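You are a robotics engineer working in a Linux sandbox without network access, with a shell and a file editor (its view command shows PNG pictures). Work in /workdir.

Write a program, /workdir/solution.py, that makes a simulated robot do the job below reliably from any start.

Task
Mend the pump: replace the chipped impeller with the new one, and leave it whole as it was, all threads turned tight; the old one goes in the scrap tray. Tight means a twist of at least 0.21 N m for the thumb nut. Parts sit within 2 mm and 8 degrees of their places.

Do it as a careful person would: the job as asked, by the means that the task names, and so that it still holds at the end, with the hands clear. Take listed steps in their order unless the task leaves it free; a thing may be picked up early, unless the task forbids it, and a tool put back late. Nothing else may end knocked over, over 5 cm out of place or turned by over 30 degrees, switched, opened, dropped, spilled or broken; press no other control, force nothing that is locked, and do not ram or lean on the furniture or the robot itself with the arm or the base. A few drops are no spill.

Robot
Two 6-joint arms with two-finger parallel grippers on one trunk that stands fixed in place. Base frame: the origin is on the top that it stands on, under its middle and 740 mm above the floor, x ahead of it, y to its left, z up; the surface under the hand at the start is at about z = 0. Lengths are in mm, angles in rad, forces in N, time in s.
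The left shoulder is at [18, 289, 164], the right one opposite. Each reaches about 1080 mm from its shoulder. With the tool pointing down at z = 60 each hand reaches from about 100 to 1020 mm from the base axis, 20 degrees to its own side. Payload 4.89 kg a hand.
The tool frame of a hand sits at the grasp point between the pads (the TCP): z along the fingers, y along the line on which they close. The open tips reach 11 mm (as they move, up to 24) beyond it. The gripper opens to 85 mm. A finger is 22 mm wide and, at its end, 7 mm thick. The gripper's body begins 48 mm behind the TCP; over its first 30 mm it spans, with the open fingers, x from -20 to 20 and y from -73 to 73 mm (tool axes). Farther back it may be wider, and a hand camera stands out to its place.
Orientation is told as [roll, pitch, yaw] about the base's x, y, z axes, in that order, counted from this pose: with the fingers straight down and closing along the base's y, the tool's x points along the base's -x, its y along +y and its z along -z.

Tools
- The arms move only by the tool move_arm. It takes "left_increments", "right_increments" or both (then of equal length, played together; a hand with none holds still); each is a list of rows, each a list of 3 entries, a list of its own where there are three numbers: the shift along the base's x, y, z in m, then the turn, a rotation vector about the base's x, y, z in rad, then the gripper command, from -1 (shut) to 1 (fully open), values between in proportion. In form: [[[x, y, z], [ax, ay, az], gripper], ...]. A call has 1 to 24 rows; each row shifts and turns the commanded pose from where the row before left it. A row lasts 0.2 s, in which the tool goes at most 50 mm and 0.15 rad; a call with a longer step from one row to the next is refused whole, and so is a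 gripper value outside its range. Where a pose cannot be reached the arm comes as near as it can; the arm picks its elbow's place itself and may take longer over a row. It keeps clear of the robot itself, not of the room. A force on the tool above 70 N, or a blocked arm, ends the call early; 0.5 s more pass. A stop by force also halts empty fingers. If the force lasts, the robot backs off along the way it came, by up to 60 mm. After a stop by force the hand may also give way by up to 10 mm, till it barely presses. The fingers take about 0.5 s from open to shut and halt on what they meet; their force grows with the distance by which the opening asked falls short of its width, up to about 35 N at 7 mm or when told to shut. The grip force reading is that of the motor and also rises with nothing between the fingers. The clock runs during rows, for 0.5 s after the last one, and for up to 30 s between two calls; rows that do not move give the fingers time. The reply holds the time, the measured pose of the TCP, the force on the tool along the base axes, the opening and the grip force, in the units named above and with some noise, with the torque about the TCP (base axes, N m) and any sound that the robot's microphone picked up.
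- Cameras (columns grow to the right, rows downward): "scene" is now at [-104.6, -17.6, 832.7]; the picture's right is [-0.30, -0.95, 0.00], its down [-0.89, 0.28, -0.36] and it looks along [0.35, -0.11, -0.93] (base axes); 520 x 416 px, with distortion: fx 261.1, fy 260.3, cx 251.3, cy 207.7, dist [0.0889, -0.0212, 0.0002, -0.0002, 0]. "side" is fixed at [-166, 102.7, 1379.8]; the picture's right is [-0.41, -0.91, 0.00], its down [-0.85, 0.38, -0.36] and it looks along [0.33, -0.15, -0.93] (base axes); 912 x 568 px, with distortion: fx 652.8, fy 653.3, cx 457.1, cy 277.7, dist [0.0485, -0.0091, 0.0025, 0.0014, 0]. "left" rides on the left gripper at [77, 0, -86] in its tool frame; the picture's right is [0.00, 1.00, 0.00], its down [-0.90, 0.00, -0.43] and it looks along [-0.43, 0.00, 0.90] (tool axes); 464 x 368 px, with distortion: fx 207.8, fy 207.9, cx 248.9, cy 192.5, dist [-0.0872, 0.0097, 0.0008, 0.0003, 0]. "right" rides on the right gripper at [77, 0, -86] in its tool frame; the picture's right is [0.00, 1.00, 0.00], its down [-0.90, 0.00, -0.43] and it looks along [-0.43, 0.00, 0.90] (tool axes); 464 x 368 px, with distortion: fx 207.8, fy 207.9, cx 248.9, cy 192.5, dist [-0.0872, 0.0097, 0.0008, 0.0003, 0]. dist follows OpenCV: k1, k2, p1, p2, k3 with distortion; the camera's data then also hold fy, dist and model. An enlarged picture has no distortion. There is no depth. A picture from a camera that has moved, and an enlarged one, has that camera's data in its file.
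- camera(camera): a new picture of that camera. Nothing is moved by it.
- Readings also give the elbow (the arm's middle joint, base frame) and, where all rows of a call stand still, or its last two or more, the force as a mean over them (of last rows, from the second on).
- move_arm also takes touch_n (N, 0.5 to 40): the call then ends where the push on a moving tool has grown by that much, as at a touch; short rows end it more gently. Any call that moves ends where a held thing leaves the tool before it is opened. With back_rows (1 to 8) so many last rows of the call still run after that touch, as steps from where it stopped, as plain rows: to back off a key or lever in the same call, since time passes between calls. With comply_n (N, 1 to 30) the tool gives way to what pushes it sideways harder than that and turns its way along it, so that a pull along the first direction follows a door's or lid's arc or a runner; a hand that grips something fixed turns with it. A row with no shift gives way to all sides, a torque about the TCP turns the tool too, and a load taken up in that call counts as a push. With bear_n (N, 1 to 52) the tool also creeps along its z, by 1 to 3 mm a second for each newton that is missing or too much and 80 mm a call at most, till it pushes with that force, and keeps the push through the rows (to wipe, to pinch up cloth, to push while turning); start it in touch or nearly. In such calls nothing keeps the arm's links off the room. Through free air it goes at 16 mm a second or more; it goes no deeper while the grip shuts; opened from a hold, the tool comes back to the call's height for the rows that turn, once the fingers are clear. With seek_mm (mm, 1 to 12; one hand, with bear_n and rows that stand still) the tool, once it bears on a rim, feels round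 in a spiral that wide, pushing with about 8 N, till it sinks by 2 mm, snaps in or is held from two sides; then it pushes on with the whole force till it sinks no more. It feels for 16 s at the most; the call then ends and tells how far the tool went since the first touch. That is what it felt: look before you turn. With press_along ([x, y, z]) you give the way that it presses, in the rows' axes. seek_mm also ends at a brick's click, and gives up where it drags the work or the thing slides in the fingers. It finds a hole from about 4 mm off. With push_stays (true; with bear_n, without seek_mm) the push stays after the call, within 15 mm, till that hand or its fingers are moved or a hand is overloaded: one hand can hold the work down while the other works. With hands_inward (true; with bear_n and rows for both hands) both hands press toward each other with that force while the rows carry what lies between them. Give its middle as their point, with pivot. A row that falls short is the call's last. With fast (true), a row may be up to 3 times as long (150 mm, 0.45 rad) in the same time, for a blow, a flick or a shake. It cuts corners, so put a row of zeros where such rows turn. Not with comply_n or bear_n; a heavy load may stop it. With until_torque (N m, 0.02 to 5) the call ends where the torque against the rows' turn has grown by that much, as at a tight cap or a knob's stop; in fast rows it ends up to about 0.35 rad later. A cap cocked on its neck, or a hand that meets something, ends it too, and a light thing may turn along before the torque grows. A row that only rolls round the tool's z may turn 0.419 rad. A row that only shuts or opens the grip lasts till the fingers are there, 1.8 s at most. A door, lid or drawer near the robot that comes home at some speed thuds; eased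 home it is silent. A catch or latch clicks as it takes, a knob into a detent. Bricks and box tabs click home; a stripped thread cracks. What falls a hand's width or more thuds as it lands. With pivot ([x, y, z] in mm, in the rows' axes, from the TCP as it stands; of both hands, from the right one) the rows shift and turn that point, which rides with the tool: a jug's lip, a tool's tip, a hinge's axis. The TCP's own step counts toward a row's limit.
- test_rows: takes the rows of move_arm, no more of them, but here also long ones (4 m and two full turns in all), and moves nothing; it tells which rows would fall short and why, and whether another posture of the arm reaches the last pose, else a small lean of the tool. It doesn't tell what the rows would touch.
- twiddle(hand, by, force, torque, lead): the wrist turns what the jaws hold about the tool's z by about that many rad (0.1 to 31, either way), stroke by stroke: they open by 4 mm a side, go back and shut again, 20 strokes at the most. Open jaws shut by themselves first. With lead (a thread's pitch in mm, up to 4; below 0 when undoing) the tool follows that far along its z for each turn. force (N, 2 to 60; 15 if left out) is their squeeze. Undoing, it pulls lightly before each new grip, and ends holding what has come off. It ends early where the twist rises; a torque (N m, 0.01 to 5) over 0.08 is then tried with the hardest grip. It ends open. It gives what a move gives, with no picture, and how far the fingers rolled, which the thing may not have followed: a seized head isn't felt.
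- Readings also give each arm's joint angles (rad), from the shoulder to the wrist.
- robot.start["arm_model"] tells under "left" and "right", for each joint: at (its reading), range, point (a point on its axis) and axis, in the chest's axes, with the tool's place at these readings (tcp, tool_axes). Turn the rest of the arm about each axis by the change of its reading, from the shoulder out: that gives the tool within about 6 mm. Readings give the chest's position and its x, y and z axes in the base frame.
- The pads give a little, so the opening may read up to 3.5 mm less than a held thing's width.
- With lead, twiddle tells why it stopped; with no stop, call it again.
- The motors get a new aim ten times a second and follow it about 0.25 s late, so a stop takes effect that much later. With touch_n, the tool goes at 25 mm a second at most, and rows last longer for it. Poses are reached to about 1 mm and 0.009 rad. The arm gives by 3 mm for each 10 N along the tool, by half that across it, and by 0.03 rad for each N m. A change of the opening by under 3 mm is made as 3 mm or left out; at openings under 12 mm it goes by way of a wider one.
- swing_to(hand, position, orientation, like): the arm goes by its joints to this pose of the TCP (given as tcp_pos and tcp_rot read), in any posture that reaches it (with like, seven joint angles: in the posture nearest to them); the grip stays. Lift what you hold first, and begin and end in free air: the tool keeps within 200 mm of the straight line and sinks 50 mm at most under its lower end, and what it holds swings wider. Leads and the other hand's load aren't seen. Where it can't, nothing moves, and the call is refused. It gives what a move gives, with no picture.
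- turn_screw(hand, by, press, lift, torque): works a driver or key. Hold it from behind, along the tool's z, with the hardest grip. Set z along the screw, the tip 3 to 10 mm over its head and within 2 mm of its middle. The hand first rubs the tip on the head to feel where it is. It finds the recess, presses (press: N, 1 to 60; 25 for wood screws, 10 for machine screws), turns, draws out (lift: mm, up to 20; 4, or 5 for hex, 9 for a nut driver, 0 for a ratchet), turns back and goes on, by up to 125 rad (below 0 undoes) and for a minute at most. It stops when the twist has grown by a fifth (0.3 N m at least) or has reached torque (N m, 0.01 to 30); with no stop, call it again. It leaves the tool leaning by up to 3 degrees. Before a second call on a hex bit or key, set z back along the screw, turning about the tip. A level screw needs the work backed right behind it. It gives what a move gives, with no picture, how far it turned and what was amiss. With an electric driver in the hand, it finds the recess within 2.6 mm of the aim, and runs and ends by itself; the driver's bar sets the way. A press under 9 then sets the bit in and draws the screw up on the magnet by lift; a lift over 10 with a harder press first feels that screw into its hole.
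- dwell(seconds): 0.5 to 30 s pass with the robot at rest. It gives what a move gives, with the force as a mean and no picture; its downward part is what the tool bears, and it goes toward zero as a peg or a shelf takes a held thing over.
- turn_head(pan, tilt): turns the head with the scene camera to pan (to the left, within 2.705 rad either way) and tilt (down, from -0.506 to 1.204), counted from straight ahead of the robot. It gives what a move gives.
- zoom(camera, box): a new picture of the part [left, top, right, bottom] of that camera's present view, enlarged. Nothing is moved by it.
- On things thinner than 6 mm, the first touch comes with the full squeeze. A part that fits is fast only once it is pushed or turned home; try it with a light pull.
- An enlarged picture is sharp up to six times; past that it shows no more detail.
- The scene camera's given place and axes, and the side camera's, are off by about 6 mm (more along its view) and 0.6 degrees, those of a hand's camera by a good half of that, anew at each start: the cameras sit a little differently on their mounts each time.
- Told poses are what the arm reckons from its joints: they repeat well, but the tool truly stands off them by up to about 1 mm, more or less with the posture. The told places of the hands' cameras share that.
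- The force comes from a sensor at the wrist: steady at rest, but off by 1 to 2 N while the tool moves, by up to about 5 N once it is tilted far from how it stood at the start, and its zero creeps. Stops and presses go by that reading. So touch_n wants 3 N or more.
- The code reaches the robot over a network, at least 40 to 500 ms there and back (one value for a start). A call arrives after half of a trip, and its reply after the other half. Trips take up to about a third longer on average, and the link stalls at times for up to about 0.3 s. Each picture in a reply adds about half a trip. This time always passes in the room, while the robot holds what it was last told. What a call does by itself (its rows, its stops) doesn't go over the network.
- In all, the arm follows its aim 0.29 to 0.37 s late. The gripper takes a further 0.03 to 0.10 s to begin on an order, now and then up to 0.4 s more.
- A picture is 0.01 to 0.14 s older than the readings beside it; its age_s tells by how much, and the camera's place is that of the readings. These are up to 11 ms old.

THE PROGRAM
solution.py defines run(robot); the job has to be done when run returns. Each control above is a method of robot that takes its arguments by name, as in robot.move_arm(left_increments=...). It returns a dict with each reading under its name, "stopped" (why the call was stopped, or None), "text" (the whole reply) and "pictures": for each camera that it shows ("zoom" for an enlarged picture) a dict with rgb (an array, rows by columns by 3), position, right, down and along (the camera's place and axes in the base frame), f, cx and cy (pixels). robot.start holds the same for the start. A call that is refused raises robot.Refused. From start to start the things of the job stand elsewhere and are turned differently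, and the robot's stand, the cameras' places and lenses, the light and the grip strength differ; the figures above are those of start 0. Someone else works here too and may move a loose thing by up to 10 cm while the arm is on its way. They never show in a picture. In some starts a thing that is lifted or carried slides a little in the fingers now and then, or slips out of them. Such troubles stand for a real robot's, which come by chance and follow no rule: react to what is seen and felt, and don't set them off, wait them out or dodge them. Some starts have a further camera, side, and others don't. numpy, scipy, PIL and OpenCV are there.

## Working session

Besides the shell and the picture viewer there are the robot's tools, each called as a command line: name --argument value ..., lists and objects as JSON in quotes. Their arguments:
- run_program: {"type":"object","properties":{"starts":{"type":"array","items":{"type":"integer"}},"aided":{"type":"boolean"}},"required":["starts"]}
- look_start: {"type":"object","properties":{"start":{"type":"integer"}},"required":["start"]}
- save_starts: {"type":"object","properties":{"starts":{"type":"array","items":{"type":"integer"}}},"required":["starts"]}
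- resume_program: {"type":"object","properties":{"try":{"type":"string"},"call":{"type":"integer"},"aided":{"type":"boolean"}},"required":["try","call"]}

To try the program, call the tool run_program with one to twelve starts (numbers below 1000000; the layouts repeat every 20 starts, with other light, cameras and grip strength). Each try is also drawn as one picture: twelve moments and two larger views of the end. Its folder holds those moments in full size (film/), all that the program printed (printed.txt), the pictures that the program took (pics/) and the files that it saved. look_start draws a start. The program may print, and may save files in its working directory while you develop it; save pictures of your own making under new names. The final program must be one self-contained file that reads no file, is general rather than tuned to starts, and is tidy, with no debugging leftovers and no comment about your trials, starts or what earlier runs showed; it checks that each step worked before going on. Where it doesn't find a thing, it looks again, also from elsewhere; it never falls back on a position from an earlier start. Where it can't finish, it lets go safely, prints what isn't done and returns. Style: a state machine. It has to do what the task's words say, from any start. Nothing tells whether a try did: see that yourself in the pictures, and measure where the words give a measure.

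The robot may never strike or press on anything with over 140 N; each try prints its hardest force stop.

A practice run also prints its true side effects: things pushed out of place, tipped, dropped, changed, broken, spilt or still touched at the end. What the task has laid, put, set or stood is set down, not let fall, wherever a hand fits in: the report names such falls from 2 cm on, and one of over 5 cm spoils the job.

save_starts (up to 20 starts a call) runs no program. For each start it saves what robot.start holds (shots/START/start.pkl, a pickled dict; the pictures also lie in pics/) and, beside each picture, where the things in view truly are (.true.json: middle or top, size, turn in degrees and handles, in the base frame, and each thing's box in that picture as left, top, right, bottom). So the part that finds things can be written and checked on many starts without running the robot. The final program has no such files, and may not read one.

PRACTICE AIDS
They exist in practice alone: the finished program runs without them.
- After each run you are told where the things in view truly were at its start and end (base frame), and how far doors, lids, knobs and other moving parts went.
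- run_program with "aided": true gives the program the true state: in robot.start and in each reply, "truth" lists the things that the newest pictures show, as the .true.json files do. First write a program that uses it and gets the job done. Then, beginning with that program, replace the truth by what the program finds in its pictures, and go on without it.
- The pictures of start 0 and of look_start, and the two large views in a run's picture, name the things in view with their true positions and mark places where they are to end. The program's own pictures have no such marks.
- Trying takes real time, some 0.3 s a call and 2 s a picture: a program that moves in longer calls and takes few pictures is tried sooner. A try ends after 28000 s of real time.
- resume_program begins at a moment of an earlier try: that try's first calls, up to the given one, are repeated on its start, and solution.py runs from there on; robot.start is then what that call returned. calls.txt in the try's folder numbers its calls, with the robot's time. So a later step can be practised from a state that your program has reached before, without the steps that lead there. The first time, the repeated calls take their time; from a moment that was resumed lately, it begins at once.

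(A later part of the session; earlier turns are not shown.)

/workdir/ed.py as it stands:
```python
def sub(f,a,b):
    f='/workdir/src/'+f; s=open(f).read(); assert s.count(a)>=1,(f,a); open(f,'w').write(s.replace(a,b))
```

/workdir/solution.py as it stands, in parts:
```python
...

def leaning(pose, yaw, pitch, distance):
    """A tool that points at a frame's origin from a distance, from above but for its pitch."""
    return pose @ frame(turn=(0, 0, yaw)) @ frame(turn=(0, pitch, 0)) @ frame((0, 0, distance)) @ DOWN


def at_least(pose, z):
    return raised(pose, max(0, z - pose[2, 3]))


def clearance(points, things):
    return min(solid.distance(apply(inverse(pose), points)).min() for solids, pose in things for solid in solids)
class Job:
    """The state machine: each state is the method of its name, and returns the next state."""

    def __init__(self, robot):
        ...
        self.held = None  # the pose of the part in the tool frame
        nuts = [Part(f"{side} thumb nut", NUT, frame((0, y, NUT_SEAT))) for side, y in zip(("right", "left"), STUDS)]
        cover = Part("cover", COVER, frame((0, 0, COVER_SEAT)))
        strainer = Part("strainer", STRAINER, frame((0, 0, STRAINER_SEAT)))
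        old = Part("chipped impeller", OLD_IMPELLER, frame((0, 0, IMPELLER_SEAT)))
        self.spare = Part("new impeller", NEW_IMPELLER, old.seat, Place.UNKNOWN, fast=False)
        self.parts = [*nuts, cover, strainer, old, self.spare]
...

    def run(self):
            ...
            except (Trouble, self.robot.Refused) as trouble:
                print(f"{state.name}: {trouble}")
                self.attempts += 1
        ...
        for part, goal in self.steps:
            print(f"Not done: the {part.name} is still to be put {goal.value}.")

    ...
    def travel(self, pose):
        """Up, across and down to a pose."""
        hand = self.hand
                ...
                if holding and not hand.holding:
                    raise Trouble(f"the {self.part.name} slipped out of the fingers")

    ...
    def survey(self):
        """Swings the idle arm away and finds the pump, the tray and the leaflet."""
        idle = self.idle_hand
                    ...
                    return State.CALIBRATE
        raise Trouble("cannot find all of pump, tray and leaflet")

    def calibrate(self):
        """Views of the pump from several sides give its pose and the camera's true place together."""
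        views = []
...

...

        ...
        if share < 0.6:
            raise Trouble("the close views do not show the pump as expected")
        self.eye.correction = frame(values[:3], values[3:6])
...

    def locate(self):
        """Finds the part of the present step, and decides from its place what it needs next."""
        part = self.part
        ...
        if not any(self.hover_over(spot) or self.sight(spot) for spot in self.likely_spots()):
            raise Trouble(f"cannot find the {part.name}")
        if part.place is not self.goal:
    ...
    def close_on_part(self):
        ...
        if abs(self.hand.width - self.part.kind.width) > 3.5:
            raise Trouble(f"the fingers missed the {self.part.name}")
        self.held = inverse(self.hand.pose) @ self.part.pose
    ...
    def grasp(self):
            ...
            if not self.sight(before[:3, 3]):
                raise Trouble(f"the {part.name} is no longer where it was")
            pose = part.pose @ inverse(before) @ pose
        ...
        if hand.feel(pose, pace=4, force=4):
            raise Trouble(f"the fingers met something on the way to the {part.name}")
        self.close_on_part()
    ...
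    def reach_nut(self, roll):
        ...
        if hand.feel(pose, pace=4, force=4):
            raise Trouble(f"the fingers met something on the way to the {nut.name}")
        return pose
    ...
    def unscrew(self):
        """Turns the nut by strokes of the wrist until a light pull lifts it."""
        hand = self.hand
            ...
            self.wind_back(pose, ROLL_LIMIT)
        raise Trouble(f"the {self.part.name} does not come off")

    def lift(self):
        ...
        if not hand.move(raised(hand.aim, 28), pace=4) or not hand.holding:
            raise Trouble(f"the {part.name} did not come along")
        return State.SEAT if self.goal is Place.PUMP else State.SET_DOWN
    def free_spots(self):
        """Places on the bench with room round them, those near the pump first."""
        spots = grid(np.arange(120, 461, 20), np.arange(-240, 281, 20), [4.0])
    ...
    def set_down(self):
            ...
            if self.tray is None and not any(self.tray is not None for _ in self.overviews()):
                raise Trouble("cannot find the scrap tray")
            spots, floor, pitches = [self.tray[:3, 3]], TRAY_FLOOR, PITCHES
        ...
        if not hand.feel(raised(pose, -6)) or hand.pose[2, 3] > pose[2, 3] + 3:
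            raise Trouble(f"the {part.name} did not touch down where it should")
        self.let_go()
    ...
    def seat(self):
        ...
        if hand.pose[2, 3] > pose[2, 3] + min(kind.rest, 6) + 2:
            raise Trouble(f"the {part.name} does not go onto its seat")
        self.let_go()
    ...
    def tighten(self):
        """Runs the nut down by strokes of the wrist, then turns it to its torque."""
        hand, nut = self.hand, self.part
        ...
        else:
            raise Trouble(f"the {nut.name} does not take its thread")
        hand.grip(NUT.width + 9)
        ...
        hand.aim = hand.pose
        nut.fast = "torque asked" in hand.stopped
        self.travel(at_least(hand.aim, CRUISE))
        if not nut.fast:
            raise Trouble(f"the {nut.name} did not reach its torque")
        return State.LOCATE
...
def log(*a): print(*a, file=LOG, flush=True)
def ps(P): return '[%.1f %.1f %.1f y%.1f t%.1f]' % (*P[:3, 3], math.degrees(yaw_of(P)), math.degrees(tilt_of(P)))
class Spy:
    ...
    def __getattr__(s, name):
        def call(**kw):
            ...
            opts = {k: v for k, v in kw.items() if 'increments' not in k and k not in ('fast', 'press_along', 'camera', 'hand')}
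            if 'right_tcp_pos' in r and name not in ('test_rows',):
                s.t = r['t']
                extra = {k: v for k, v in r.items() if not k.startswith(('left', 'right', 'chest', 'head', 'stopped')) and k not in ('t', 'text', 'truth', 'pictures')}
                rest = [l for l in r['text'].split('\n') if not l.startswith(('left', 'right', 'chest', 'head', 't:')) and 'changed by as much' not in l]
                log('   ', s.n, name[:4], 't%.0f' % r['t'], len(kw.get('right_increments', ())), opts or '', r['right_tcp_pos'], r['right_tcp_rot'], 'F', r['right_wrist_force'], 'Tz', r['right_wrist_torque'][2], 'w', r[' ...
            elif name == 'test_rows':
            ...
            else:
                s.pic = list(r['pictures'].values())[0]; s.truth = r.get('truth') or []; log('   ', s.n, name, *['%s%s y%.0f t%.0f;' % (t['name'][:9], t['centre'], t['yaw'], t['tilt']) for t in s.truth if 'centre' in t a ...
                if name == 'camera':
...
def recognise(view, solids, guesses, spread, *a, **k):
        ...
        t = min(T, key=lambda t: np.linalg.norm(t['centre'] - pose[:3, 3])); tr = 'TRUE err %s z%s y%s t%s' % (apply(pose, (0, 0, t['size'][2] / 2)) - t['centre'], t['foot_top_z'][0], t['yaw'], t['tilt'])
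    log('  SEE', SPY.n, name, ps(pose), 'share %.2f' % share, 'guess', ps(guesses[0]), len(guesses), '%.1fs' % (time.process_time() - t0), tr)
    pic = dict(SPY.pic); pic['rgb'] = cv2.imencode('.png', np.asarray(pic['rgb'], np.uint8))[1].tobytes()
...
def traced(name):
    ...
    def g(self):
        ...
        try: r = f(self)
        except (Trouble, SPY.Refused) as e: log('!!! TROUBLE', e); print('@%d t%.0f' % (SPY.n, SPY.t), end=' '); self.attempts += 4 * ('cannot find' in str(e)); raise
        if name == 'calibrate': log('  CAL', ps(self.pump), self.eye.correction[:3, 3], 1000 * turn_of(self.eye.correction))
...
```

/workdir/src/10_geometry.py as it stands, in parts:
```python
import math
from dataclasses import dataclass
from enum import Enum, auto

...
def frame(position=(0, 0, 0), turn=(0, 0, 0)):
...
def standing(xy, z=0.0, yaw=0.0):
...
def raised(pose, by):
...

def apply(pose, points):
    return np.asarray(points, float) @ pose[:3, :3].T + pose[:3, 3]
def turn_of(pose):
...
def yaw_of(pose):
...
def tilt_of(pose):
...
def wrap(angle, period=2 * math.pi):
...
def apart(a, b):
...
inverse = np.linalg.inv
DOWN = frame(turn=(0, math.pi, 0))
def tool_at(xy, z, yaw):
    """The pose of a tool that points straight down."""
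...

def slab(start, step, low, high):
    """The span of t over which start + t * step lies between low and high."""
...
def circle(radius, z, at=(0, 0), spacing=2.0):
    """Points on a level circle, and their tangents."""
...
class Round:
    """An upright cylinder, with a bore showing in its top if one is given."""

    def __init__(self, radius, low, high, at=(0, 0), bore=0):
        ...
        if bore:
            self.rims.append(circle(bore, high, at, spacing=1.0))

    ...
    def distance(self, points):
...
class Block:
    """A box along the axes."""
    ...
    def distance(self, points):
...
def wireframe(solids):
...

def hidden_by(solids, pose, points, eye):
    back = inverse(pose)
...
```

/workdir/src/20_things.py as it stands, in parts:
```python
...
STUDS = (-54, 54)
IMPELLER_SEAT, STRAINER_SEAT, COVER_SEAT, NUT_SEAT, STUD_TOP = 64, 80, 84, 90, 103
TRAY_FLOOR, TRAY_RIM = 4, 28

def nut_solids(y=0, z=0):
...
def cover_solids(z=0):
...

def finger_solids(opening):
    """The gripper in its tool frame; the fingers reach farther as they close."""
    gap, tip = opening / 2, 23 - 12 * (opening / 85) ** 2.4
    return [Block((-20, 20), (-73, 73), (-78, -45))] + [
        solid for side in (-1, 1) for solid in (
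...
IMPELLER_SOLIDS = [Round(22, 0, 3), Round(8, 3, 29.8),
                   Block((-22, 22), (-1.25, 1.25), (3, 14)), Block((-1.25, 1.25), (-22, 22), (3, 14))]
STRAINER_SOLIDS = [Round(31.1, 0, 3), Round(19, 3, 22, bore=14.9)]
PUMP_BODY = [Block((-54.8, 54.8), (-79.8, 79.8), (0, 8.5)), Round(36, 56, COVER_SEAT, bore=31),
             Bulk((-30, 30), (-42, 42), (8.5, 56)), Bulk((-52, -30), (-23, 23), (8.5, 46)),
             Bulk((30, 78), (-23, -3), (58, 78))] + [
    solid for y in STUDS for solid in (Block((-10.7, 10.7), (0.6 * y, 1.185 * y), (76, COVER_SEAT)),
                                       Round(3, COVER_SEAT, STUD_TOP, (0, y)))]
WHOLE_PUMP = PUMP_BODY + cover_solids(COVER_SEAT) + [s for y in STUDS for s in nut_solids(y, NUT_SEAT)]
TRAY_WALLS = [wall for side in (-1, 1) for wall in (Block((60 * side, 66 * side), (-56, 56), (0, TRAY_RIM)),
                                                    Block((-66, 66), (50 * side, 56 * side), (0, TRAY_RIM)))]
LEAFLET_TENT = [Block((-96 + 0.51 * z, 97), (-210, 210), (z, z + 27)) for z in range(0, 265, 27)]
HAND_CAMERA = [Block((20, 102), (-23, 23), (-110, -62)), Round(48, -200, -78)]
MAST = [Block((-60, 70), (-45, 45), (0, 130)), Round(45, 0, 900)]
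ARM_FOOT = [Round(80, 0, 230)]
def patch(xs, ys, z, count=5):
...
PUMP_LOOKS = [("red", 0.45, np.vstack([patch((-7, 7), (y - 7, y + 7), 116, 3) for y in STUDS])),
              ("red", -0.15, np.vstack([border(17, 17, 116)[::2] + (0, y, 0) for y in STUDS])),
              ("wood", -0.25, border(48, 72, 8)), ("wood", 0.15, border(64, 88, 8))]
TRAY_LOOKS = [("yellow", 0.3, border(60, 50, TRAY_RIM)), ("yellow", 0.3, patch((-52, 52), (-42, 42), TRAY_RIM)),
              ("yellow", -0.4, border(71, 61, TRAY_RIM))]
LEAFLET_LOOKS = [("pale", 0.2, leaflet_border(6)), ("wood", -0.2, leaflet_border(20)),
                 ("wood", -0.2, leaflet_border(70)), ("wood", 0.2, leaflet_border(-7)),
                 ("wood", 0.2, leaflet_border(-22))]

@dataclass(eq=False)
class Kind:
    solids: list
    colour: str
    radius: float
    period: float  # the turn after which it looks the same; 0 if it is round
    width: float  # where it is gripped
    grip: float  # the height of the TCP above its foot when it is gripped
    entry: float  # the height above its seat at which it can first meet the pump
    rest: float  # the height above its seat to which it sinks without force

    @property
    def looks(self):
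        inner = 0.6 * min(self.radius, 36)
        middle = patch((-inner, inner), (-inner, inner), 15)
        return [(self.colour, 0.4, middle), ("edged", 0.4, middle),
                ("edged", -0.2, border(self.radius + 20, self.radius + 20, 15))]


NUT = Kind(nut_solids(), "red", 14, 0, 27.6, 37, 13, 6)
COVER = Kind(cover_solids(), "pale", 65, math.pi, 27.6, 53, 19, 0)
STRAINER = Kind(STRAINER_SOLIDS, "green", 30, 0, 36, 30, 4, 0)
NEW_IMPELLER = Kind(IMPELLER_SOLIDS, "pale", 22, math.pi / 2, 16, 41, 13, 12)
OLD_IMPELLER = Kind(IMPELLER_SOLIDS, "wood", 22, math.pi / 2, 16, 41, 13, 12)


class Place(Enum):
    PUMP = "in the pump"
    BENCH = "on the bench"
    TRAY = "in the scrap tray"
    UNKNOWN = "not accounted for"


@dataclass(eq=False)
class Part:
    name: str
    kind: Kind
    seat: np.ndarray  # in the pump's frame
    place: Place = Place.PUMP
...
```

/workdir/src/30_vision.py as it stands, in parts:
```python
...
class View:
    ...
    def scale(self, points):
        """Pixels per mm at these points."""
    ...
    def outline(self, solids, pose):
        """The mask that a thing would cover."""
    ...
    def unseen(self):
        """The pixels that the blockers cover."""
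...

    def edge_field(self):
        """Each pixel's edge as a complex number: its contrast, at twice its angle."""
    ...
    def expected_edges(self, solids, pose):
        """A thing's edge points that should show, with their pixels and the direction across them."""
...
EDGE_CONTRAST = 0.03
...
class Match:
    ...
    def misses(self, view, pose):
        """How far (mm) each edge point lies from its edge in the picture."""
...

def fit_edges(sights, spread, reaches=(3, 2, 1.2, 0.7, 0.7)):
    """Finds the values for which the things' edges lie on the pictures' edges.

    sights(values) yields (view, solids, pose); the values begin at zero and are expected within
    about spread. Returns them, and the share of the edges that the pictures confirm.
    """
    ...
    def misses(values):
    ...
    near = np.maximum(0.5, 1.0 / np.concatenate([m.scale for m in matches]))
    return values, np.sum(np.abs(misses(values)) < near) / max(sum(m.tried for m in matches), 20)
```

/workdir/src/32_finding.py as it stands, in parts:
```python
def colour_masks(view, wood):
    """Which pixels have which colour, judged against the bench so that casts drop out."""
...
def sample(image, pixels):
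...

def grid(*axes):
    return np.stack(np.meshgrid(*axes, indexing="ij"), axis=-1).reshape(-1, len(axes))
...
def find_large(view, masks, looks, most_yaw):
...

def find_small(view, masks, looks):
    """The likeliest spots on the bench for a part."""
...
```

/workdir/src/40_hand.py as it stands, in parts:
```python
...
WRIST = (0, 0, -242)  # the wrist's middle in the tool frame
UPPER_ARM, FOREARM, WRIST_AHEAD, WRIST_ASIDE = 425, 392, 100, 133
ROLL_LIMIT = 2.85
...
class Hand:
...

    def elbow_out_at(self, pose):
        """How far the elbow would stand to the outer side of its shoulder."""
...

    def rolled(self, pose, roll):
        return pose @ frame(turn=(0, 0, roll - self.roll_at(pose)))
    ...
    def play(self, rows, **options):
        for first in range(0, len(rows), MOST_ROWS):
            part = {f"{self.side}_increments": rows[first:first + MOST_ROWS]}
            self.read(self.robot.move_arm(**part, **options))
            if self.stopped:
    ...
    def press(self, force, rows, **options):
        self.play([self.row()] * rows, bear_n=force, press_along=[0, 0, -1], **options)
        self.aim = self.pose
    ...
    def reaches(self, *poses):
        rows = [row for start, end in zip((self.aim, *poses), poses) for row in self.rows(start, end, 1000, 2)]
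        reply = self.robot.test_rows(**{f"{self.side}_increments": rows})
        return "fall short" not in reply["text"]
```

```bash
cd /workdir && cp -r src data/src_v1 && python - <<'E'
from ed import sub
f='10_geometry.py'
sub(f,'''    """An upright cylinder, with a bore showing in its top if one is given."""''','''    """An upright cylinder, or a tube if a bore is given."""''')
sub(f,'''            self.rims.append(circle(bore, high, at, spacing=1.0))''','''            self.rims += [circle(bore, z, at, spacing=1.0) for z in (low, high)]''')
sub(f,'''def apply(pose''','''def backed(pose, by):
    return pose @ frame((0, 0, -by))


def at_least(pose, z):
    return raised(pose, max(0, z - pose[2, 3]))


def apply(pose''')
sub(f,'''def slab(''','''def leaning(pose, yaw, pitch, distance):
    """A tool that points at a frame's origin from a distance, down its z but for the pitch."""
    return backed(pose @ frame(turn=(0, 0, yaw)) @ frame(turn=(0, pitch, 0)) @ DOWN, distance)


def grid(*axes):
    return np.stack(np.meshgrid(*axes, indexing="ij"), axis=-1).reshape(-1, len(axes))


def slab(''')
sub(f,'''def hidden_by(''','''def points_of(things):
    """Points on the edges of things, each given as (solids, pose)."""
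    return np.vstack([apply(pose, wireframe(solids)) for solids, pose in things])


def resting(solids, pose, floor):
    """The pose moved up or down until the thing just touches a floor."""
    return raised(pose, floor - points_of([(solids, pose)])[:, 2].min())


def distances(points, things):
    return np.min([solid.distance(local) for solids, pose in things
                   for local in [apply(inverse(pose), points)] for solid in solids], axis=0)


def clearance(things, others):
    return min(distances(points_of(things), others).min(), distances(points_of(others), things).min())


def hidden_by(''')

f='20_things.py'
sub(f,'TRAY_FLOOR, TRAY_RIM = 4, 28','PLATE_TOP, TRAY_FLOOR, TRAY_RIM = 8.5, 4, 28')
sub(f,'''def finger_solids(opening):
    """The gripper in its tool frame; the fingers reach farther as they close."""
    gap, tip = opening / 2, 23 - 12 * (opening / 85) ** 2.4
''','''def fingertip(opening):
    """How far the fingers reach beyond the TCP."""
    return 24 - 13 * (opening / 85) ** 2.4


def finger_solids(opening):
    """The gripper in its tool frame."""
    gap, tip = opening / 2, fingertip(opening)
''')
sub(f,'(0, 8.5)','(0, PLATE_TOP)'); sub(f,'(8.5, ','(PLATE_TOP, ')
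sub(f,'''HAND_CAMERA =''','''ROOM_WALLS = [Block((470, 600), (-900, 900), (0, 1500)), Block((-600, 600), (-900, -720), (0, 1500))]  # from the pump
HAND_CAMERA =''')
s=open('src/'+f).read(); s=s[:s.index('@dataclass(eq=False)\nclass Kind')]+'''@dataclass(eq=False)
class Kind:
    solids: list
    colour: str
    radius: float
    height: float
    period: float  # the turn after which it looks the same; 0 if it is round
    grips: list  # (height above its foot, width) where pads can hold it, the usual one first
    entry: float  # the height above its seat at which it can first meet the pump
    rest: float = 0  # the height above its seat at which it is let go


NUT = Kind(nut_solids(), "red", 14, 27.5, 0, [(22, 27.6)], entry=13, rest=6)
COVER = Kind(cover_solids(), "pale", 65, 48, math.pi, [(38, 27.6), (3, 72)], entry=19)
STRAINER = Kind(STRAINER_SOLIDS, "green", 30, 22, 0, [(15, 36), (1.5, 60)], entry=4)
NEW_IMPELLER = Kind(IMPELLER_SOLIDS, "pale", 22, 31, math.pi / 2, [(26, 16), (3, 44)], entry=13)
OLD_IMPELLER = replace(NEW_IMPELLER, colour="wood")


class Place(Enum):
    PUMP = "on its seat in the pump"
    BENCH = "upright on the bench"
    TRAY = "in the scrap tray"
    ASTRAY = "anywhere else"
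    LIFTED = "in the fingers, or lost from them"


@dataclass(eq=False)
class Part:
    name: str
    kind: Kind
    seat: np.ndarray  # in the pump's frame
    place: Place = Place.PUMP
    pose: np.ndarray = None
    put: bool = False  # whether the hand has set it properly where it is


'''
open('src/'+f,'w').write(s)
sub('10_geometry.py','import dataclass','import dataclass, replace')

f='40_hand.py'
s=open('src/'+f).read(); a=s.index('    def elbow_out_at'); b=s.index('    def rolled')
s=s[:a]+'''    def joints_at(self, pose):
        """Where the elbow, the forearm's end and the wrist's two bends would be."""
        ahead, aside, upward = frame(turn=(0, 0, self.heading_at(pose)))[:3, :3].T
        wrist, link = apply(pose, WRIST), np.cross(pose[:3, 2], aside)
        bend = wrist - WRIST_LINK * link / np.linalg.norm(link)
        out, up = (bend - self.base) @ ahead, (bend - self.base) @ upward
        span = math.hypot(out, up)
        fold = np.clip((UPPER_ARM ** 2 + span ** 2 - FOREARM ** 2) / (2 * UPPER_ARM * span), -1, 1)
        lean = math.atan2(out, up) - math.acos(fold)
        elbow = self.base + UPPER_ARM * (math.sin(lean) * ahead + math.cos(lean) * upward)
        return np.array([elbow, self.base + out * ahead + up * upward, bend, wrist])

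'''+s[b:]
s=s.replace('WRIST_AHEAD','WRIST_LINK'); open('src/'+f,'w').write(s)

f='30_vision.py'
sub(f,'''    about spread. Returns them, and the share of the edges that the pictures confirm.''','''    about spread. Returns them, and which of the edge points the pictures confirm.''')
sub(f,'''    return values, np.sum(np.abs(misses(values)) < near) / max(sum(m.tried for m in matches), 20)''','''    return values, Proof(np.sum(np.abs(misses(values)) < near), max(sum(m.tried for m in matches), 20))''')
sub(f,'''which of the edge points the pictures confirm.''','''how well the pictures bear them out.''')
sub(f,'''def fit_edges(''','''@dataclass
class Proof:
    """How many of the edge points that should show were found where they belong."""
    confirmed: int
    tried: int

    @property
    def share(self):
        return self.confirmed / self.tried


def fit_edges(''')
sub(f,'''    def edge_field(self):''','''    def changed_since(self, earlier):
        """The pixels that differ from an earlier picture from the same place."""
        now, then = np.log(self.tone + 20), np.log(earlier.tone + 20)
        now -= np.median(now - then, axis=(0, 1))
        low, high = ndimage.minimum_filter(then, (3, 3, 1)), ndimage.maximum_filter(then, (3, 3, 1))
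        return np.maximum(low - now, now - high).max(axis=2) > 0.1

    def edge_field(self):''')

f='32_finding.py'
s=open('src/'+f).read(); a=s.index('def grid('); b=s.index('BENCH_X'); s=s[:a]+s[b:]
s=s[:s.index('def find_small')]+'''def find_small(evidence, spots, radius):
    """The likeliest of these spots for a part, from pairs of a view and its pixels' likeness to the part."""
    core, alike, seen = patch((-radius, radius), (-radius, radius), 0), 0, 0
    for view, likeness in evidence:
        pixels, clear = view.pixels(spots[:, None] + core), ~view.unseen()
        alike += sample(likeness * clear, pixels).mean(axis=1)
        seen += sample(clear, pixels).mean(axis=1)
    score = alike / (seen + 0.5)
    for _ in range(3):
        if score.max() > 0.1:
            best = spots[score.argmax()]
            score[np.linalg.norm((spots - best) * (1, 1, 0.3), axis=1) < 20 + radius] = 0
            yield best


def soft_edges(view, point, blur):
    """The directions of a picture's edges, smeared by so many mm at a point."""
    field = ndimage.gaussian_filter(view.edge_field(), blur * view.scale(point))
    return field / np.maximum(np.abs(field), EDGE_CONTRAST * min(1, 0.6 / blur))


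def shifted_pixels(view, pixels, about, shifts):
    return pixels[None] + (view.pixels(about + shifts) - view.pixels(about))[:, None]


def edge_agreement(view, field, solids, pose, shifts, every=1):
    """For each shift of a thing, how well (up to 1) its edges run along those of the picture."""
    _, pixels, across = view.expected_edges(solids, pose)
    found = sample(field, shifted_pixels(view, pixels[::every], apply(pose, (0, 0, 15)), shifts))
    return every * np.real(found * (across[::every] @ (1, -1j)) ** 2).sum(axis=1) / (len(pixels) + 20)


def refine(views, solids, guess, spread, reaches=(2, 1.2, 0.7, 0.7)):
    """Fits a thing's pose. The spread is of its shifts and turns along the first view, across it and up."""
    axes = frame(apply(guess, (0, 0, 15)), (0, 0, math.atan2(views[0].pose[0, 0], -views[0].pose[1, 0])))

    def moved(values):
        return axes @ frame(values[:3], values[3:]) @ inverse(axes) @ guess

    values, proof = fit_edges(lambda values: [(view, solids, moved(values)) for view in views], spread, reaches)
    return moved(values), proof


def recognise(view, solids, guesses, spread, search):
    """The pose of a thing that is within search mm of one of the guesses, and its proof."""
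    field, steps = soft_edges(view, guesses[0][:3, 3], 0.6), np.arange(-search, search + 0.1)
    shifts, trials = grid(steps, steps, [0]), []
    for guess in guesses:
        score = edge_agreement(view, field, solids, guess, shifts)
        trials.append((score.max(), frame(shifts[score.argmax()]) @ guess))
    trials.sort(key=lambda trial: -trial[0])
    return max((refine([view], solids, pose, spread) for _, pose in trials[:4]), key=lambda fit: fit[1].share)


def attitudes(kind):
    """Turns that cover every way in which a part can lie."""
    for tilt in np.linspace(0, math.pi, 13):
        for heading in np.linspace(0, 2 * math.pi, max(1, round(24 * math.sin(tilt))), endpoint=False):
            for spin in np.arange(0, kind.period or 0.1, math.pi / 10):
                yield Rotation.from_euler("ZYZ", (heading, tilt, spin)).as_rotvec()


def colour_overlap(view, mask, solids, pose):
    """How well (up to 1) a thing's outline agrees with the patch of its colour."""
    covered = view.outline(solids, pose)
    near = ndimage.distance_transform_edt(~covered) < 10 * view.scale(pose[:3, 3])
    return np.sum(mask & covered) / (np.sum(covered | (mask & near)) + 1)


def recognise_fallen(views, masks, kind, spot, floors):
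    """The pose of a part that lies anyhow about a spot, on one of the floors if any are given, and its proof."""
    blockers, trials = [view.blockers for view in views], []
    fields = [soft_edges(view, spot, 1.2) for view in views]
    steps = np.linspace(-1, 1, 13) * (9 + kind.radius / 4)
    shifts = grid(steps, steps, floors or steps[::2])
    middle = np.array([0, 0, kind.height / 2])
    body = wireframe(kind.solids)
    body = (middle + 0.85 * (body - middle))[::len(body) // 30]
    for view in views:
        view.blockers = []
    for turn in attitudes(kind):
        guess = frame(spot, turn) @ frame(-middle)
        guess = resting(kind.solids, guess, 0) if floors else guess
        score = sum(edge_agreement(view, field, kind.solids, guess, shifts, every=3)
                    + sample(mask, shifted_pixels(view, view.pixels(apply(guess, body)), spot, shifts)).mean(axis=1) / 2
                    for view, field, mask in zip(views, fields, masks))
        trials.append((score.max(), frame(shifts[score.argmax()]) @ guess))
    for view, things in zip(views, blockers):
        view.blockers = things
    trials.sort(key=lambda trial: -trial[0])
    fits = [refine(views, kind.solids, pose, (5, 5, 5, 0.2, 0.2, 0.2), (3, 2, 1.2, 0.7, 0.7)) for _, pose in trials[:20]]

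    def merit(fit):
        pose, proof = fit
        overlap = np.mean([colour_overlap(view, mask, kind.solids, pose) for view, mask in zip(views, masks)])
        return proof.share * math.sqrt(proof.confirmed) * overlap

    return max(fits, key=merit)


'''
open('src/'+f,'w').write(s)
E
cat > src/60_job.py <<'E'
# ---------------------------------------------------------------------------
# The job
# ---------------------------------------------------------------------------

CRUISE = 195  # a height of the TCP that clears the pump with any part in the fingers
PAD = 15  # how far beyond the TCP the pads hold a part
PLAY = 10  # how much wider than a part the fingers open, at the least
ROOMY = 8  # the clearance that the hand should have
LINK_RADIUS = 60
ELBOW_ROOM = 100  # how far the elbow may stand out towards the wall beside it
MOST_LEAN = 1.25  # of the tool
LEAD = 1.0  # of the nuts' thread
STROKE_RISE = LEAD * ROLL_LIMIT / math.pi
NUT_GRIP, NUT_WIDTH = NUT.grips[0][0] + PAD, NUT.grips[0][1]
TIGHT = 0.3  # N m
MOST_ATTEMPTS = 16  # at one step
VIEWPOINTS = [tool_at((260, 30), 400, 0), tool_at((320, 200), 370, 0), tool_at((340, -110), 400, 0),
              tool_at((200, -60), 400, math.pi / 2), tool_at((330, 60), 400, math.pi)]
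EIGHTHS = [k * math.pi / 4 for k in (0, 1, -1, 2, -2, 3, -3, 4)]
PITCHES = sorted(np.arange(-18, 19) / 8, key=abs)

# How far a part may be from its guess (shifts, turns) when it stands, is on its seat, or is held.
STANDING_SPREAD = (5, 5, 0.05, 0.001, 0.001, 0.2)
SEATED_SPREAD = (0.1, 0.3, 5, 0.01, 0.01, 0.2)
HELD_SPREAD = (5, 5, 3, 0.002, 0.1, 0.1)


class State(Enum):
    SURVEY = auto()
    CALIBRATE = auto()
    LOCATE = auto()
    GRASP = auto()
    UNSCREW = auto()
    LIFT = auto()
    SET_DOWN = auto()
    SEAT = auto()
    TIGHTEN = auto()
    GAUGE = auto()
    ADVANCE = auto()
    RECOVER = auto()
    LEAVE = auto()
    END = auto()


def lean_of(tool):
    return math.pi - tilt_of(tool)


class Job:
    """The state machine: each state is the method of its name, and returns the next state."""

    def __init__(self, robot):
        self.robot = robot
        self.hand, self.idle_hand = Hand(robot, "right"), Hand(robot, "left")
        self.eye = Eye(self.hand)
        self.body = [(MAST, frame())] + [(ARM_FOOT, standing(hand.base)) for hand in (self.hand, self.idle_hand)]
        self.pump = self.tray = self.leaflet = self.wood = None
        self.first_views = {}
        self.held = None  # the pose of the part in the tool frame
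        self.held_true = False  # whether it is held well enough to be fitted
        nuts = [Part(f"{side} thumb nut", NUT, frame((0, y, NUT_SEAT))) for side, y in zip(("right", "left"), STUDS)]
        cover = Part("cover", COVER, frame((0, 0, COVER_SEAT)))
        strainer = Part("strainer", STRAINER, frame((0, 0, STRAINER_SEAT)))
        old = Part("chipped impeller", OLD_IMPELLER, frame((0, 0, IMPELLER_SEAT)))
        new = Part("new impeller", NEW_IMPELLER, old.seat, Place.BENCH)
        self.parts = [*nuts, cover, strainer, old, new]
        self.steps = ([(part, Place.BENCH) for part in (new, *nuts, cover, strainer)] + [(old, Place.TRAY)]
                      + [(part, Place.PUMP) for part in (new, strainer, cover, *nuts)])
        self.attempts = 0

    def run(self):
        state = State.SURVEY
        while state is not State.END:
            try:
                state = getattr(self, state.name.lower())()
            except (Trouble, self.robot.Refused) as trouble:
                print(f"{state.name}: {trouble}")
                self.attempts += 1
                state = State.END if state is State.LEAVE else State.RECOVER
            if self.attempts > MOST_ATTEMPTS and state in (State.RECOVER, State.LOCATE):
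                state = State.LEAVE
        for part, goal in self.steps:
            print(f"Not done: the {part.name} is still to be put {goal.value}.")

    @property
    def part(self):
        return self.steps[0][0] if self.steps else None

    @property
    def goal(self):
        return self.steps[0][1]

    # --- Moving about -------------------------------------------------------

    def other_parts(self):
        return [(part.kind.solids, part.pose) for part in self.parts if part is not self.part and part.pose is not None]

    def things(self):
        """All that is known to stand about, but for the present part, as (solids, pose)."""
        things = [(PUMP_BODY, self.pump), (ROOM_WALLS, self.pump), (TRAY_WALLS, self.tray), (LEAFLET_TENT, self.leaflet)]
        return [thing for thing in things if thing[1] is not None] + self.other_parts()

    def room_at(self, pose, opening):
        """The clearance of hand and arm at a pose."""
        hand = [(finger_solids(opening) + HAND_CAMERA, pose)]
        joints = self.hand.joints_at(pose)
        links = np.vstack([np.linspace(a, b, 6) for a, b in zip(joints, joints[1:])])
        if (points_of(hand)[:, 2].min() < 1.5 or links[:, 2].min() < LINK_RADIUS + 15
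                or self.hand.base[1] - joints[0, 1] > ELBOW_ROOM):
            return -1
        things = self.things()
        return min(clearance(hand, things + self.body), distances(links, things).min() - LINK_RADIUS)

    def choose(self, ways, opening):
        """Of several ways in, each (approach, pose), the first that is roomy and in reach, or the least cramped."""
        hand, cramped = self.hand, []
        for approach, pose in ways:
            above = at_least(approach, CRUISE)
            if lean_of(pose) > MOST_LEAN or max(abs(hand.roll_at(p)) for p in (approach, pose)) > ROLL_LIMIT:
                continue
            room = ROOMY
            for step in (pose, (pose + approach) / 2, *np.linspace(approach, above, 4)):
                room = min(room, self.room_at(step, opening)) if room > 0 else room
            if room == ROOMY and hand.reaches(above, approach, pose):
                return approach, pose
            if 1 < room < ROOMY:
                cramped.append((room, above, approach, pose))
        for _, above, approach, pose in sorted(cramped, key=lambda way: -round(way[0])):
            if hand.reaches(above, approach, pose):
                return approach, pose
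        raise Trouble(f"there is no way in for the hand, for the {self.part.name}")

    def travel(self, pose):
        """Up, across and down to a pose."""
        hand = self.hand
        for level in (CRUISE, 280, 370):
            start, end = at_least(hand.aim, level), at_least(pose, level)
            if self.pump is not None and all(self.room_at(step, FULL_OPENING) > 0 for step in hand.path(start, end, 12)):
                break
        for waypoint in (start, end, pose):
            if not np.allclose(inverse(hand.aim) @ waypoint, np.eye(4), atol=np.array([0.01, 0.01, 0.01, 1])):
                hand.fly(waypoint)

    def rise(self):
        if self.hand.aim[2, 3] < CRUISE - 1:
            self.hand.fly(at_least(self.hand.aim, CRUISE))

    def hover_over(self, spot, away_from=()):
        """Brings the camera to where it has a clear view of a spot, and not the same as in earlier views."""
        poses = [leaning(standing(spot), yaw, pitch, CRUISE / math.cos(pitch))
                 for pitch in (0, -0.25, 0.25, -0.5, 0.5) for yaw in EIGHTHS]
        marks = spot + patch((-10, 10), (-10, 10), 0, 3)

        def flaws(pose):
            eye = (pose @ self.eye.mount)[:3, 3]
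            hidden = hidden_by(WHOLE_PUMP, self.pump, marks, eye).sum() if spot[2] < IMPELLER_SEAT else 0
            return hidden + 10 * sum(apart(eye, view.eye) < 120 for view in away_from)

        self.travel(self.choose(((pose, pose) for pose in sorted(poses, key=flaws)), FULL_OPENING)[1])

    # --- Looking ------------------------------------------------------------

    def overview(self, number):
        """A wide view of the bench with its colours; tray and leaflet are found anew in it."""
        self.travel(VIEWPOINTS[number])
        view = self.eye.wide(self.body)
        self.first_views.setdefault(number, view)
        if self.wood is None:
            self.wood = np.median(view.tone[:view.size[1] // 2].reshape(-1, 3), axis=0)
        masks = colour_masks(view, self.wood)
        leaflet, tray = find_large(view, masks, LEAFLET_LOOKS, 0.7), find_large(view, masks, TRAY_LOOKS, 1.6)
        self.leaflet = self.leaflet if leaflet is None else leaflet
        self.tray = self.tray if tray is None else tray
        view.blockers += [] if self.leaflet is None else [(LEAFLET_TENT, self.leaflet)]
        return view, masks

    def find_tray(self):
        """Finds the tray anew, since someone may have moved it."""
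        before = self.tray
        self.hover_over(before[:3, 3])
        view = self.eye.wide([(self.part.kind.solids, self.hand.pose @ self.held)] if self.hand.holding else [])
        tray = find_large(view, colour_masks(view, self.wood), TRAY_LOOKS, 1.6)
        self.tray = before if tray is None else tray
        for number in range(len(VIEWPOINTS)):
            if self.tray is before:
                self.overview(number)
        if self.tray is before:
            raise Trouble("cannot find the scrap tray")

    def floor_at(self, spot):
        for pose, extent, floor in ((self.tray, (60, 50), TRAY_FLOOR), (self.pump, (55, 80), PLATE_TOP)):
            if np.all(np.abs(apply(inverse(pose), spot)[:2]) < extent):
                return floor
        return 0

    def place_of(self, pose):
        spot, seat = pose[:3, 3], (self.pump @ self.part.seat)[:3, 3]
        if tilt_of(pose) > 0.1:
            return Place.ASTRAY
        if apart(spot, seat) < 2.5 and abs(spot[2] - seat[2]) < self.part.kind.entry + 3:
            return Place.PUMP
        if spot[2] > self.floor_at(spot) + 3:
            return Place.ASTRAY
        return {0: Place.BENCH, TRAY_FLOOR: Place.TRAY, PLATE_TOP: Place.ASTRAY}[self.floor_at(spot)]

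    def likely_spots(self):
        """Where the middle of the part may be: where it was left, then wherever wide views show its like."""
        part, kind, evidence = self.part, self.part.kind, []
        last = None if part.pose is None else apply(part.pose, (0, 0, kind.height / 2))
        seat = apply(self.pump @ part.seat, (0, 0, kind.height / 2 + kind.entry / 2))
        if part.place is not Place.LIFTED and last is not None:
            yield last
        elif part.place is Place.LIFTED and apart(last, seat) < 30:
            yield seat
        near = np.arange(-90, 91, 4)
        spots = apply(self.pump, np.vstack([grid(np.arange(-280, 400, 4), np.arange(-500, 501, 4), [kind.height / 2]),
                                            grid(near, near, np.arange(30, 135, 12))]))
        for number in range(len(VIEWPOINTS)):
            view, masks = self.overview(number)
            view.blockers += self.other_parts() + [(PUMP_BODY, self.pump)] * (last is None)
            changed = view.changed_since(self.first_views[number]) | (view is self.first_views[number])
            evidence.append((view, (masks[kind.colour] & masks["edged"]) * np.where(changed, 1, 0.4)))
            if number in (2, 4):
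                yield from find_small(evidence, spots, 0.7 * min(kind.radius, 36))

    def has_colour(self, view, pose):
        covered = view.outline(self.part.kind.solids, pose)
        return np.sum(colour_masks(view, self.wood)[self.part.kind.colour] & covered) > 0.25 * np.sum(covered)

    def sight(self, spot, least_share):
        """The part's pose if one picture from here shows it upright about this spot, else None."""
        part, kind = self.part, self.part.kind
        seat, turned = self.pump @ part.seat, 0 if part.pose is None else yaw_of(part.pose)
        if apart(spot, seat[:3, 3]) < 10 and spot[2] > seat[2, 3]:
            view = self.eye.zoom(apply(seat, (0, 0, 15)), kind.radius + 15)
            guesses = [raised(seat, rise) for rise in range(0, 16, 3)]
            pose, proof = recognise(view, kind.solids, guesses, SEATED_SPREAD, 0)
        else:
            view = self.eye.zoom(spot, kind.radius + 25, self.things())
            yaws = turned + np.arange(-kind.period / 2, kind.period / 2 + 1e-6, 2.5 / kind.radius)
            guesses = [standing(spot, self.floor_at(spot), yaw) for yaw in yaws]
            pose, proof = recognise(view, kind.solids, guesses, STANDING_SPREAD, 14)
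        if proof.share < least_share or not self.has_colour(view, pose):
            return None
        return pose if kind.period else pose @ frame(turn=(0, 0, turned - yaw_of(pose)))

    def examine(self, spot):
        """The part's pose if pictures from here and from another side show it lying about this spot, else None."""
        kind = self.part.kind
        views = [self.eye.zoom(spot, kind.radius + 30, self.things())]
        self.hover_over(spot, away_from=views)
        views.append(self.eye.zoom(spot, kind.radius + 30, self.things()))
        masks = [colour_masks(view, self.wood)[kind.colour] for view in views]
        floors = [0, TRAY_FLOOR, PLATE_TOP] if spot[2] < 35 else []
        pose, proof = recognise_fallen(views, masks, kind, spot, floors)
        return pose if proof.share > 0.5 and any(self.has_colour(view, pose) for view in views) else None

    def check_hold(self):
        """Measures how the part now sits in the fingers; tells whether that could be seen."""
        kind, believed = self.part.kind, DOWN @ self.held
        view = self.eye.zoom(apply(self.hand.pose @ self.held, (0, 0, 15)), kind.radius + 12)
        view.pose, view.blockers = DOWN @ inverse(self.hand.pose) @ view.pose, [(finger_solids(self.hand.width), DOWN)]
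        for pitches in ((0,), (0, -0.15, 0.15, -0.3, 0.3)):
            guesses = [frame((0, 0, -PAD), (0, pitch, 0)) @ raised(believed, PAD) @ frame(turn=(0, 0, spin))
                       for pitch in pitches for spin in ((0, -0.1, 0.1) if kind.period else (0,))]
            pose, proof = recognise(view, kind.solids, guesses, HELD_SPREAD, 8)
            if proof.share > 0.7:
                break
        if proof.share < 0.5:
            return False
        if not kind.period:
            pose = pose @ frame(turn=(0, 0, turn_of(inverse(pose) @ believed)[2]))
        points = wireframe(kind.solids)
        moved = np.linalg.norm(view.pixels(apply(pose, points)) - view.pixels(apply(believed, points)), axis=1)
        if kind.period or moved.mean() > 0.6 * view.scale(believed[:3, 3]):
            self.held = inverse(DOWN) @ pose
        return True

    # --- Handling -----------------------------------------------------------

    def close_on_part(self, width):
        self.hand.grip(0)
        if abs(self.hand.width - width) > 3.5:
            raise Trouble(f"the fingers missed the {self.part.name}")
        self.held = inverse(self.hand.pose) @ self.part.pose
        self.held[1, 3] = 0

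    def grasps(self, height, width):
        """Ways to take the part at a height above its foot, those most along its axis first."""
        part, kind = self.part, self.part.kind
        pads, pitches, lifts = part.pose @ frame((0, 0, height)), PITCHES, (0,)
        yaws = sorted(EIGHTHS, key=lambda yaw: abs(wrap(yaw + yaw_of(pads))) + 5 * abs(wrap(yaw, kind.period or 1e-3)))
        if tilt_of(pads) > 0.1:
            level = math.atan2(pads[2, 1], pads[2, 0])
            yaws, lifts = [level + half + off for off in (0, 0.3, -0.3, 0.8, -0.8, 1.5) for half in (0, math.pi)], (0, 3, 6, 9)
        elif part.place is Place.PUMP:
            pads, pitches = standing(pads[:3, 3], pads[2, 3], yaw_of(pads)), (0,)
        for pitch, yaw, lift in product(pitches, yaws, lifts):
            pose = raised(leaning(pads, yaw, pitch, PAD), lift)
            across, aside, along = apply(inverse(pose), pads[:3, 3])
            if lean_of(pose) <= MOST_LEAN and abs(across) < 9 and abs(aside) < 2 and along < fingertip(width) - 1:
                if clearance([(finger_solids(width + 4), pose)], [(kind.solids, part.pose)]) > 0:
                    yield backed(pose, 30), pose

    def reach_nut(self, roll):
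        hand, nut = self.hand, self.part
        pose = hand.rolled(tool_at((self.pump @ nut.seat)[:3, 3], nut.pose[2, 3] + NUT_GRIP, 0), roll)
        hand.opening = NUT_WIDTH + PLAY
        self.travel(raised(pose, 16))
        if hand.feel(pose, pace=4, force=4):
            raise Trouble(f"the fingers met something on the way to the {nut.name}")
        return pose

    def stroke(self, pose, roll, **options):
        return self.hand.move(self.hand.rolled(pose, roll), swing=0.41, **options)

    def wind_back(self, pose, roll):
        self.hand.grip(NUT_WIDTH + PLAY)
        self.hand.trim(0.5)
        self.stroke(pose, roll)
        self.hand.trim(0.25)

    def free_spots(self):
        """Places on the bench with room round them, those near the pump first."""
        spots = grid(np.arange(120, 461, 20), np.arange(-160, 281, 20), [4.0])
        spots = spots[distances(spots, self.things() + self.body) > self.part.kind.radius + 40]
        return sorted(spots, key=lambda spot: apart(spot, self.pump[:3, 3]))

    def landings(self, spots):
        """Ways to set the held part on one of these spots, those that leave it most upright first."""
        grip = inverse(self.held)
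        grip = frame(turn=(0, 0, -yaw_of(grip))) @ grip
        for tilt in PITCHES:
            tool = frame(turn=(0, tilt, 0)) @ grip
            tool = resting(self.part.kind.solids, tool @ self.held, 0) @ inverse(self.held)
            if lean_of(tool) <= MOST_LEAN and points_of([(finger_solids(self.hand.width) + HAND_CAMERA, tool)])[:, 2].min() > 1.5:
                for spot, yaw in product(spots, EIGHTHS):
                    pose = standing(spot, self.floor_at(spot), yaw) @ tool
                    yield raised(pose, 55), pose

    def let_go(self):
        hand = self.hand
        if not hand.holding:
            raise Trouble(f"the {self.part.name} slipped out of the fingers")
        self.part.pose, self.part.put = hand.pose @ self.held, True
        self.part.place = self.place_of(self.part.pose)
        hand.grip(hand.width + PLAY)
        self.rise()

    # --- States -------------------------------------------------------------

    def survey(self):
        """Swings the idle arm away and finds the pump, the tray and the leaflet."""
        idle = self.idle_hand
        for bearing in (0.5, 1.3, 2.1):
            pose = idle.rolled(standing(idle.base, 0, bearing) @ tool_at((430, 0), 560, 0), 0)
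            if idle.aim[2, 3] < 550 or idle.heading_at(pose) > idle.heading_at(idle.aim) + 0.1:
                idle.fly(pose)
        self.pump = None
        for number in np.roll(range(len(VIEWPOINTS)), -self.attempts):
            view, masks = self.overview(number)
            if self.leaflet is not None and self.tray is not None:
                self.pump = find_large(view, masks, PUMP_LOOKS, 1.6)
                if self.pump is not None:
                    return State.CALIBRATE
        raise Trouble("cannot find all of pump, tray and leaflet")

    def calibrate(self):
        """Views of the pump from several sides give its pose and the camera's true place together."""
        views = []
        for yaw in (math.pi, math.pi / 2, 0):
            poses = [self.pump @ tool_at((0, 0), 175, yaw + more) for more in (0, 0.5, -0.5)]
            self.travel(self.choose(zip(poses, poses), FULL_OPENING)[1])
            views.append(self.eye.zoom(apply(self.pump, (0, 0, 80)), 70))

        def sights(values):
            for view in views:
                view.pose = view.told @ frame(values[:3], values[3:6])
                yield view, WHOLE_PUMP, rough @ standing(values[6:8], 0, values[8])

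        guesses = [self.pump @ frame(turn=(0, 0, yaw)) for yaw in np.linspace(-0.08, 0.08, 5)]
        apparent = [recognise(view, WHOLE_PUMP, guesses, (5, 5, 5, 0.01, 0.01, 0.1), 16)[0] for view in views[::2]]
        rough = standing(np.mean([apply(pose, (0, 0, 90)) for pose in apparent], axis=0), 0, yaw_of(apparent[1]))
        values, proof = fit_edges(sights, (4, 4, 5, 0.01, 0.01, 0.01, 3, 3, 0.03), (7, 5, 3, 2, 1.2, 0.7, 0.7))
        if proof.share < 0.6:
            raise Trouble("the close views do not show the pump as expected")
        self.eye.correction = frame(values[:3], values[3:6])
        self.pump = rough @ standing(values[6:8], 0, values[8])
        for part in self.parts:
            if part.place is Place.PUMP:
                part.pose = self.pump @ part.seat
        return State.LOCATE

    def locate(self):
        """Finds the part of the present step, and decides from its place what it needs next."""
        part = self.part
        self.hand.opening = FULL_OPENING
        if part.place is Place.TRAY:
            self.find_tray()
        for spot in self.likely_spots():
            self.hover_over(spot)
            pose = self.sight(spot, 0.72)
            pose = self.examine(spot) if pose is None else pose
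            if pose is not None:
                break
        else:
            raise Trouble(f"cannot find the {part.name}")
        part.pose, part.place = pose, self.place_of(pose)
        if part.place is self.goal is Place.BENCH or part.put and part.place is self.goal is Place.TRAY:
            return State.ADVANCE
        if part.put and part.place is self.goal:
            return State.TIGHTEN if part.kind is NUT else State.GAUGE
        self.attempts += 1
        return State.UNSCREW if part.kind is NUT and part.place is Place.PUMP else State.GRASP

    def grasp(self):
        hand, part = self.hand, self.part
        height, width = part.kind.grips[-1 if tilt_of(part.pose) > 2.5 else 0]
        hand.opening = min(width + PLAY + 6 * (part.place is Place.BENCH), FULL_OPENING)
        approach, pose = self.choose(self.grasps(height, width), hand.opening)
        self.travel(approach)
        if part.place is Place.BENCH:
            now = self.sight(apply(part.pose, (0, 0, part.kind.height / 2)), 0.55)
            if now is None:
                raise Trouble(f"the {part.name} is no longer where it was")
            pose = frame((now - part.pose)[:3, 3]) @ pose
            part.pose = now
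            hand.fly(backed(pose, 26))
        if hand.feel(pose, pace=4, force=4):
            raise Trouble(f"the fingers met something on the way to the {part.name}")
        self.close_on_part(width)
        self.held_true = part.place is not Place.ASTRAY and lean_of(pose) < 0.2
        return State.LIFT

    def unscrew(self):
        """Turns the nut by strokes of the wrist until a light pull lifts it."""
        hand = self.hand
        pose = self.reach_nut(ROLL_LIMIT)
        for _ in range(14):
            self.close_on_part(NUT_WIDTH)
            pose = raised(pose, STROKE_RISE)
            self.stroke(pose, -ROLL_LIMIT)
            if pose[2, 3] > NUT_SEAT + NUT_GRIP + NUT.rest - 1:
                if not hand.feel(raised(hand.aim, 6), pace=1.5, force=4):
                    self.held, self.held_true = tool_at((0, 0), NUT_GRIP, 0), True
                    return State.LIFT
                self.stroke(pose, -ROLL_LIMIT)
            self.wind_back(pose, ROLL_LIMIT)
        raise Trouble(f"the {self.part.name} does not come off")

    def lift(self):
        hand, part = self.hand, self.part
        part.place, part.put = Place.LIFTED, False
        if not hand.move(backed(hand.aim, 28), pace=4) or not hand.holding:
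            raise Trouble(f"the {part.name} did not come along")
        return State.SEAT if self.goal is Place.PUMP and self.held_true else State.SET_DOWN

    def set_down(self):
        hand, part = self.hand, self.part
        if self.goal is Place.TRAY and self.held_true:
            self.find_tray()
            spots = apply(self.tray, sorted(patch((-20, 20), (-12, 12), 0, 3), key=np.linalg.norm))
        else:
            spots = self.free_spots()[max(self.attempts - 1, 0)::3]
        approach, pose = self.choose(self.landings(spots), hand.width + PLAY)
        target = pose @ self.held
        self.travel(approach)
        if self.held_true and self.check_hold():
            pose = target @ inverse(self.held)
            hand.fly(raised(pose, 50))
        if not hand.feel(raised(pose, -10), pace=3) or hand.pose[2, 3] > pose[2, 3] + 8:
            raise Trouble(f"the {part.name} did not touch down where it should")
        self.let_go()
        return State.LOCATE

    def seat(self):
        """Lowers the part onto its seat, feeling round for the way in where it catches."""
        hand, part, kind = self.hand, self.part, self.part.kind
        seat = self.pump @ part.seat
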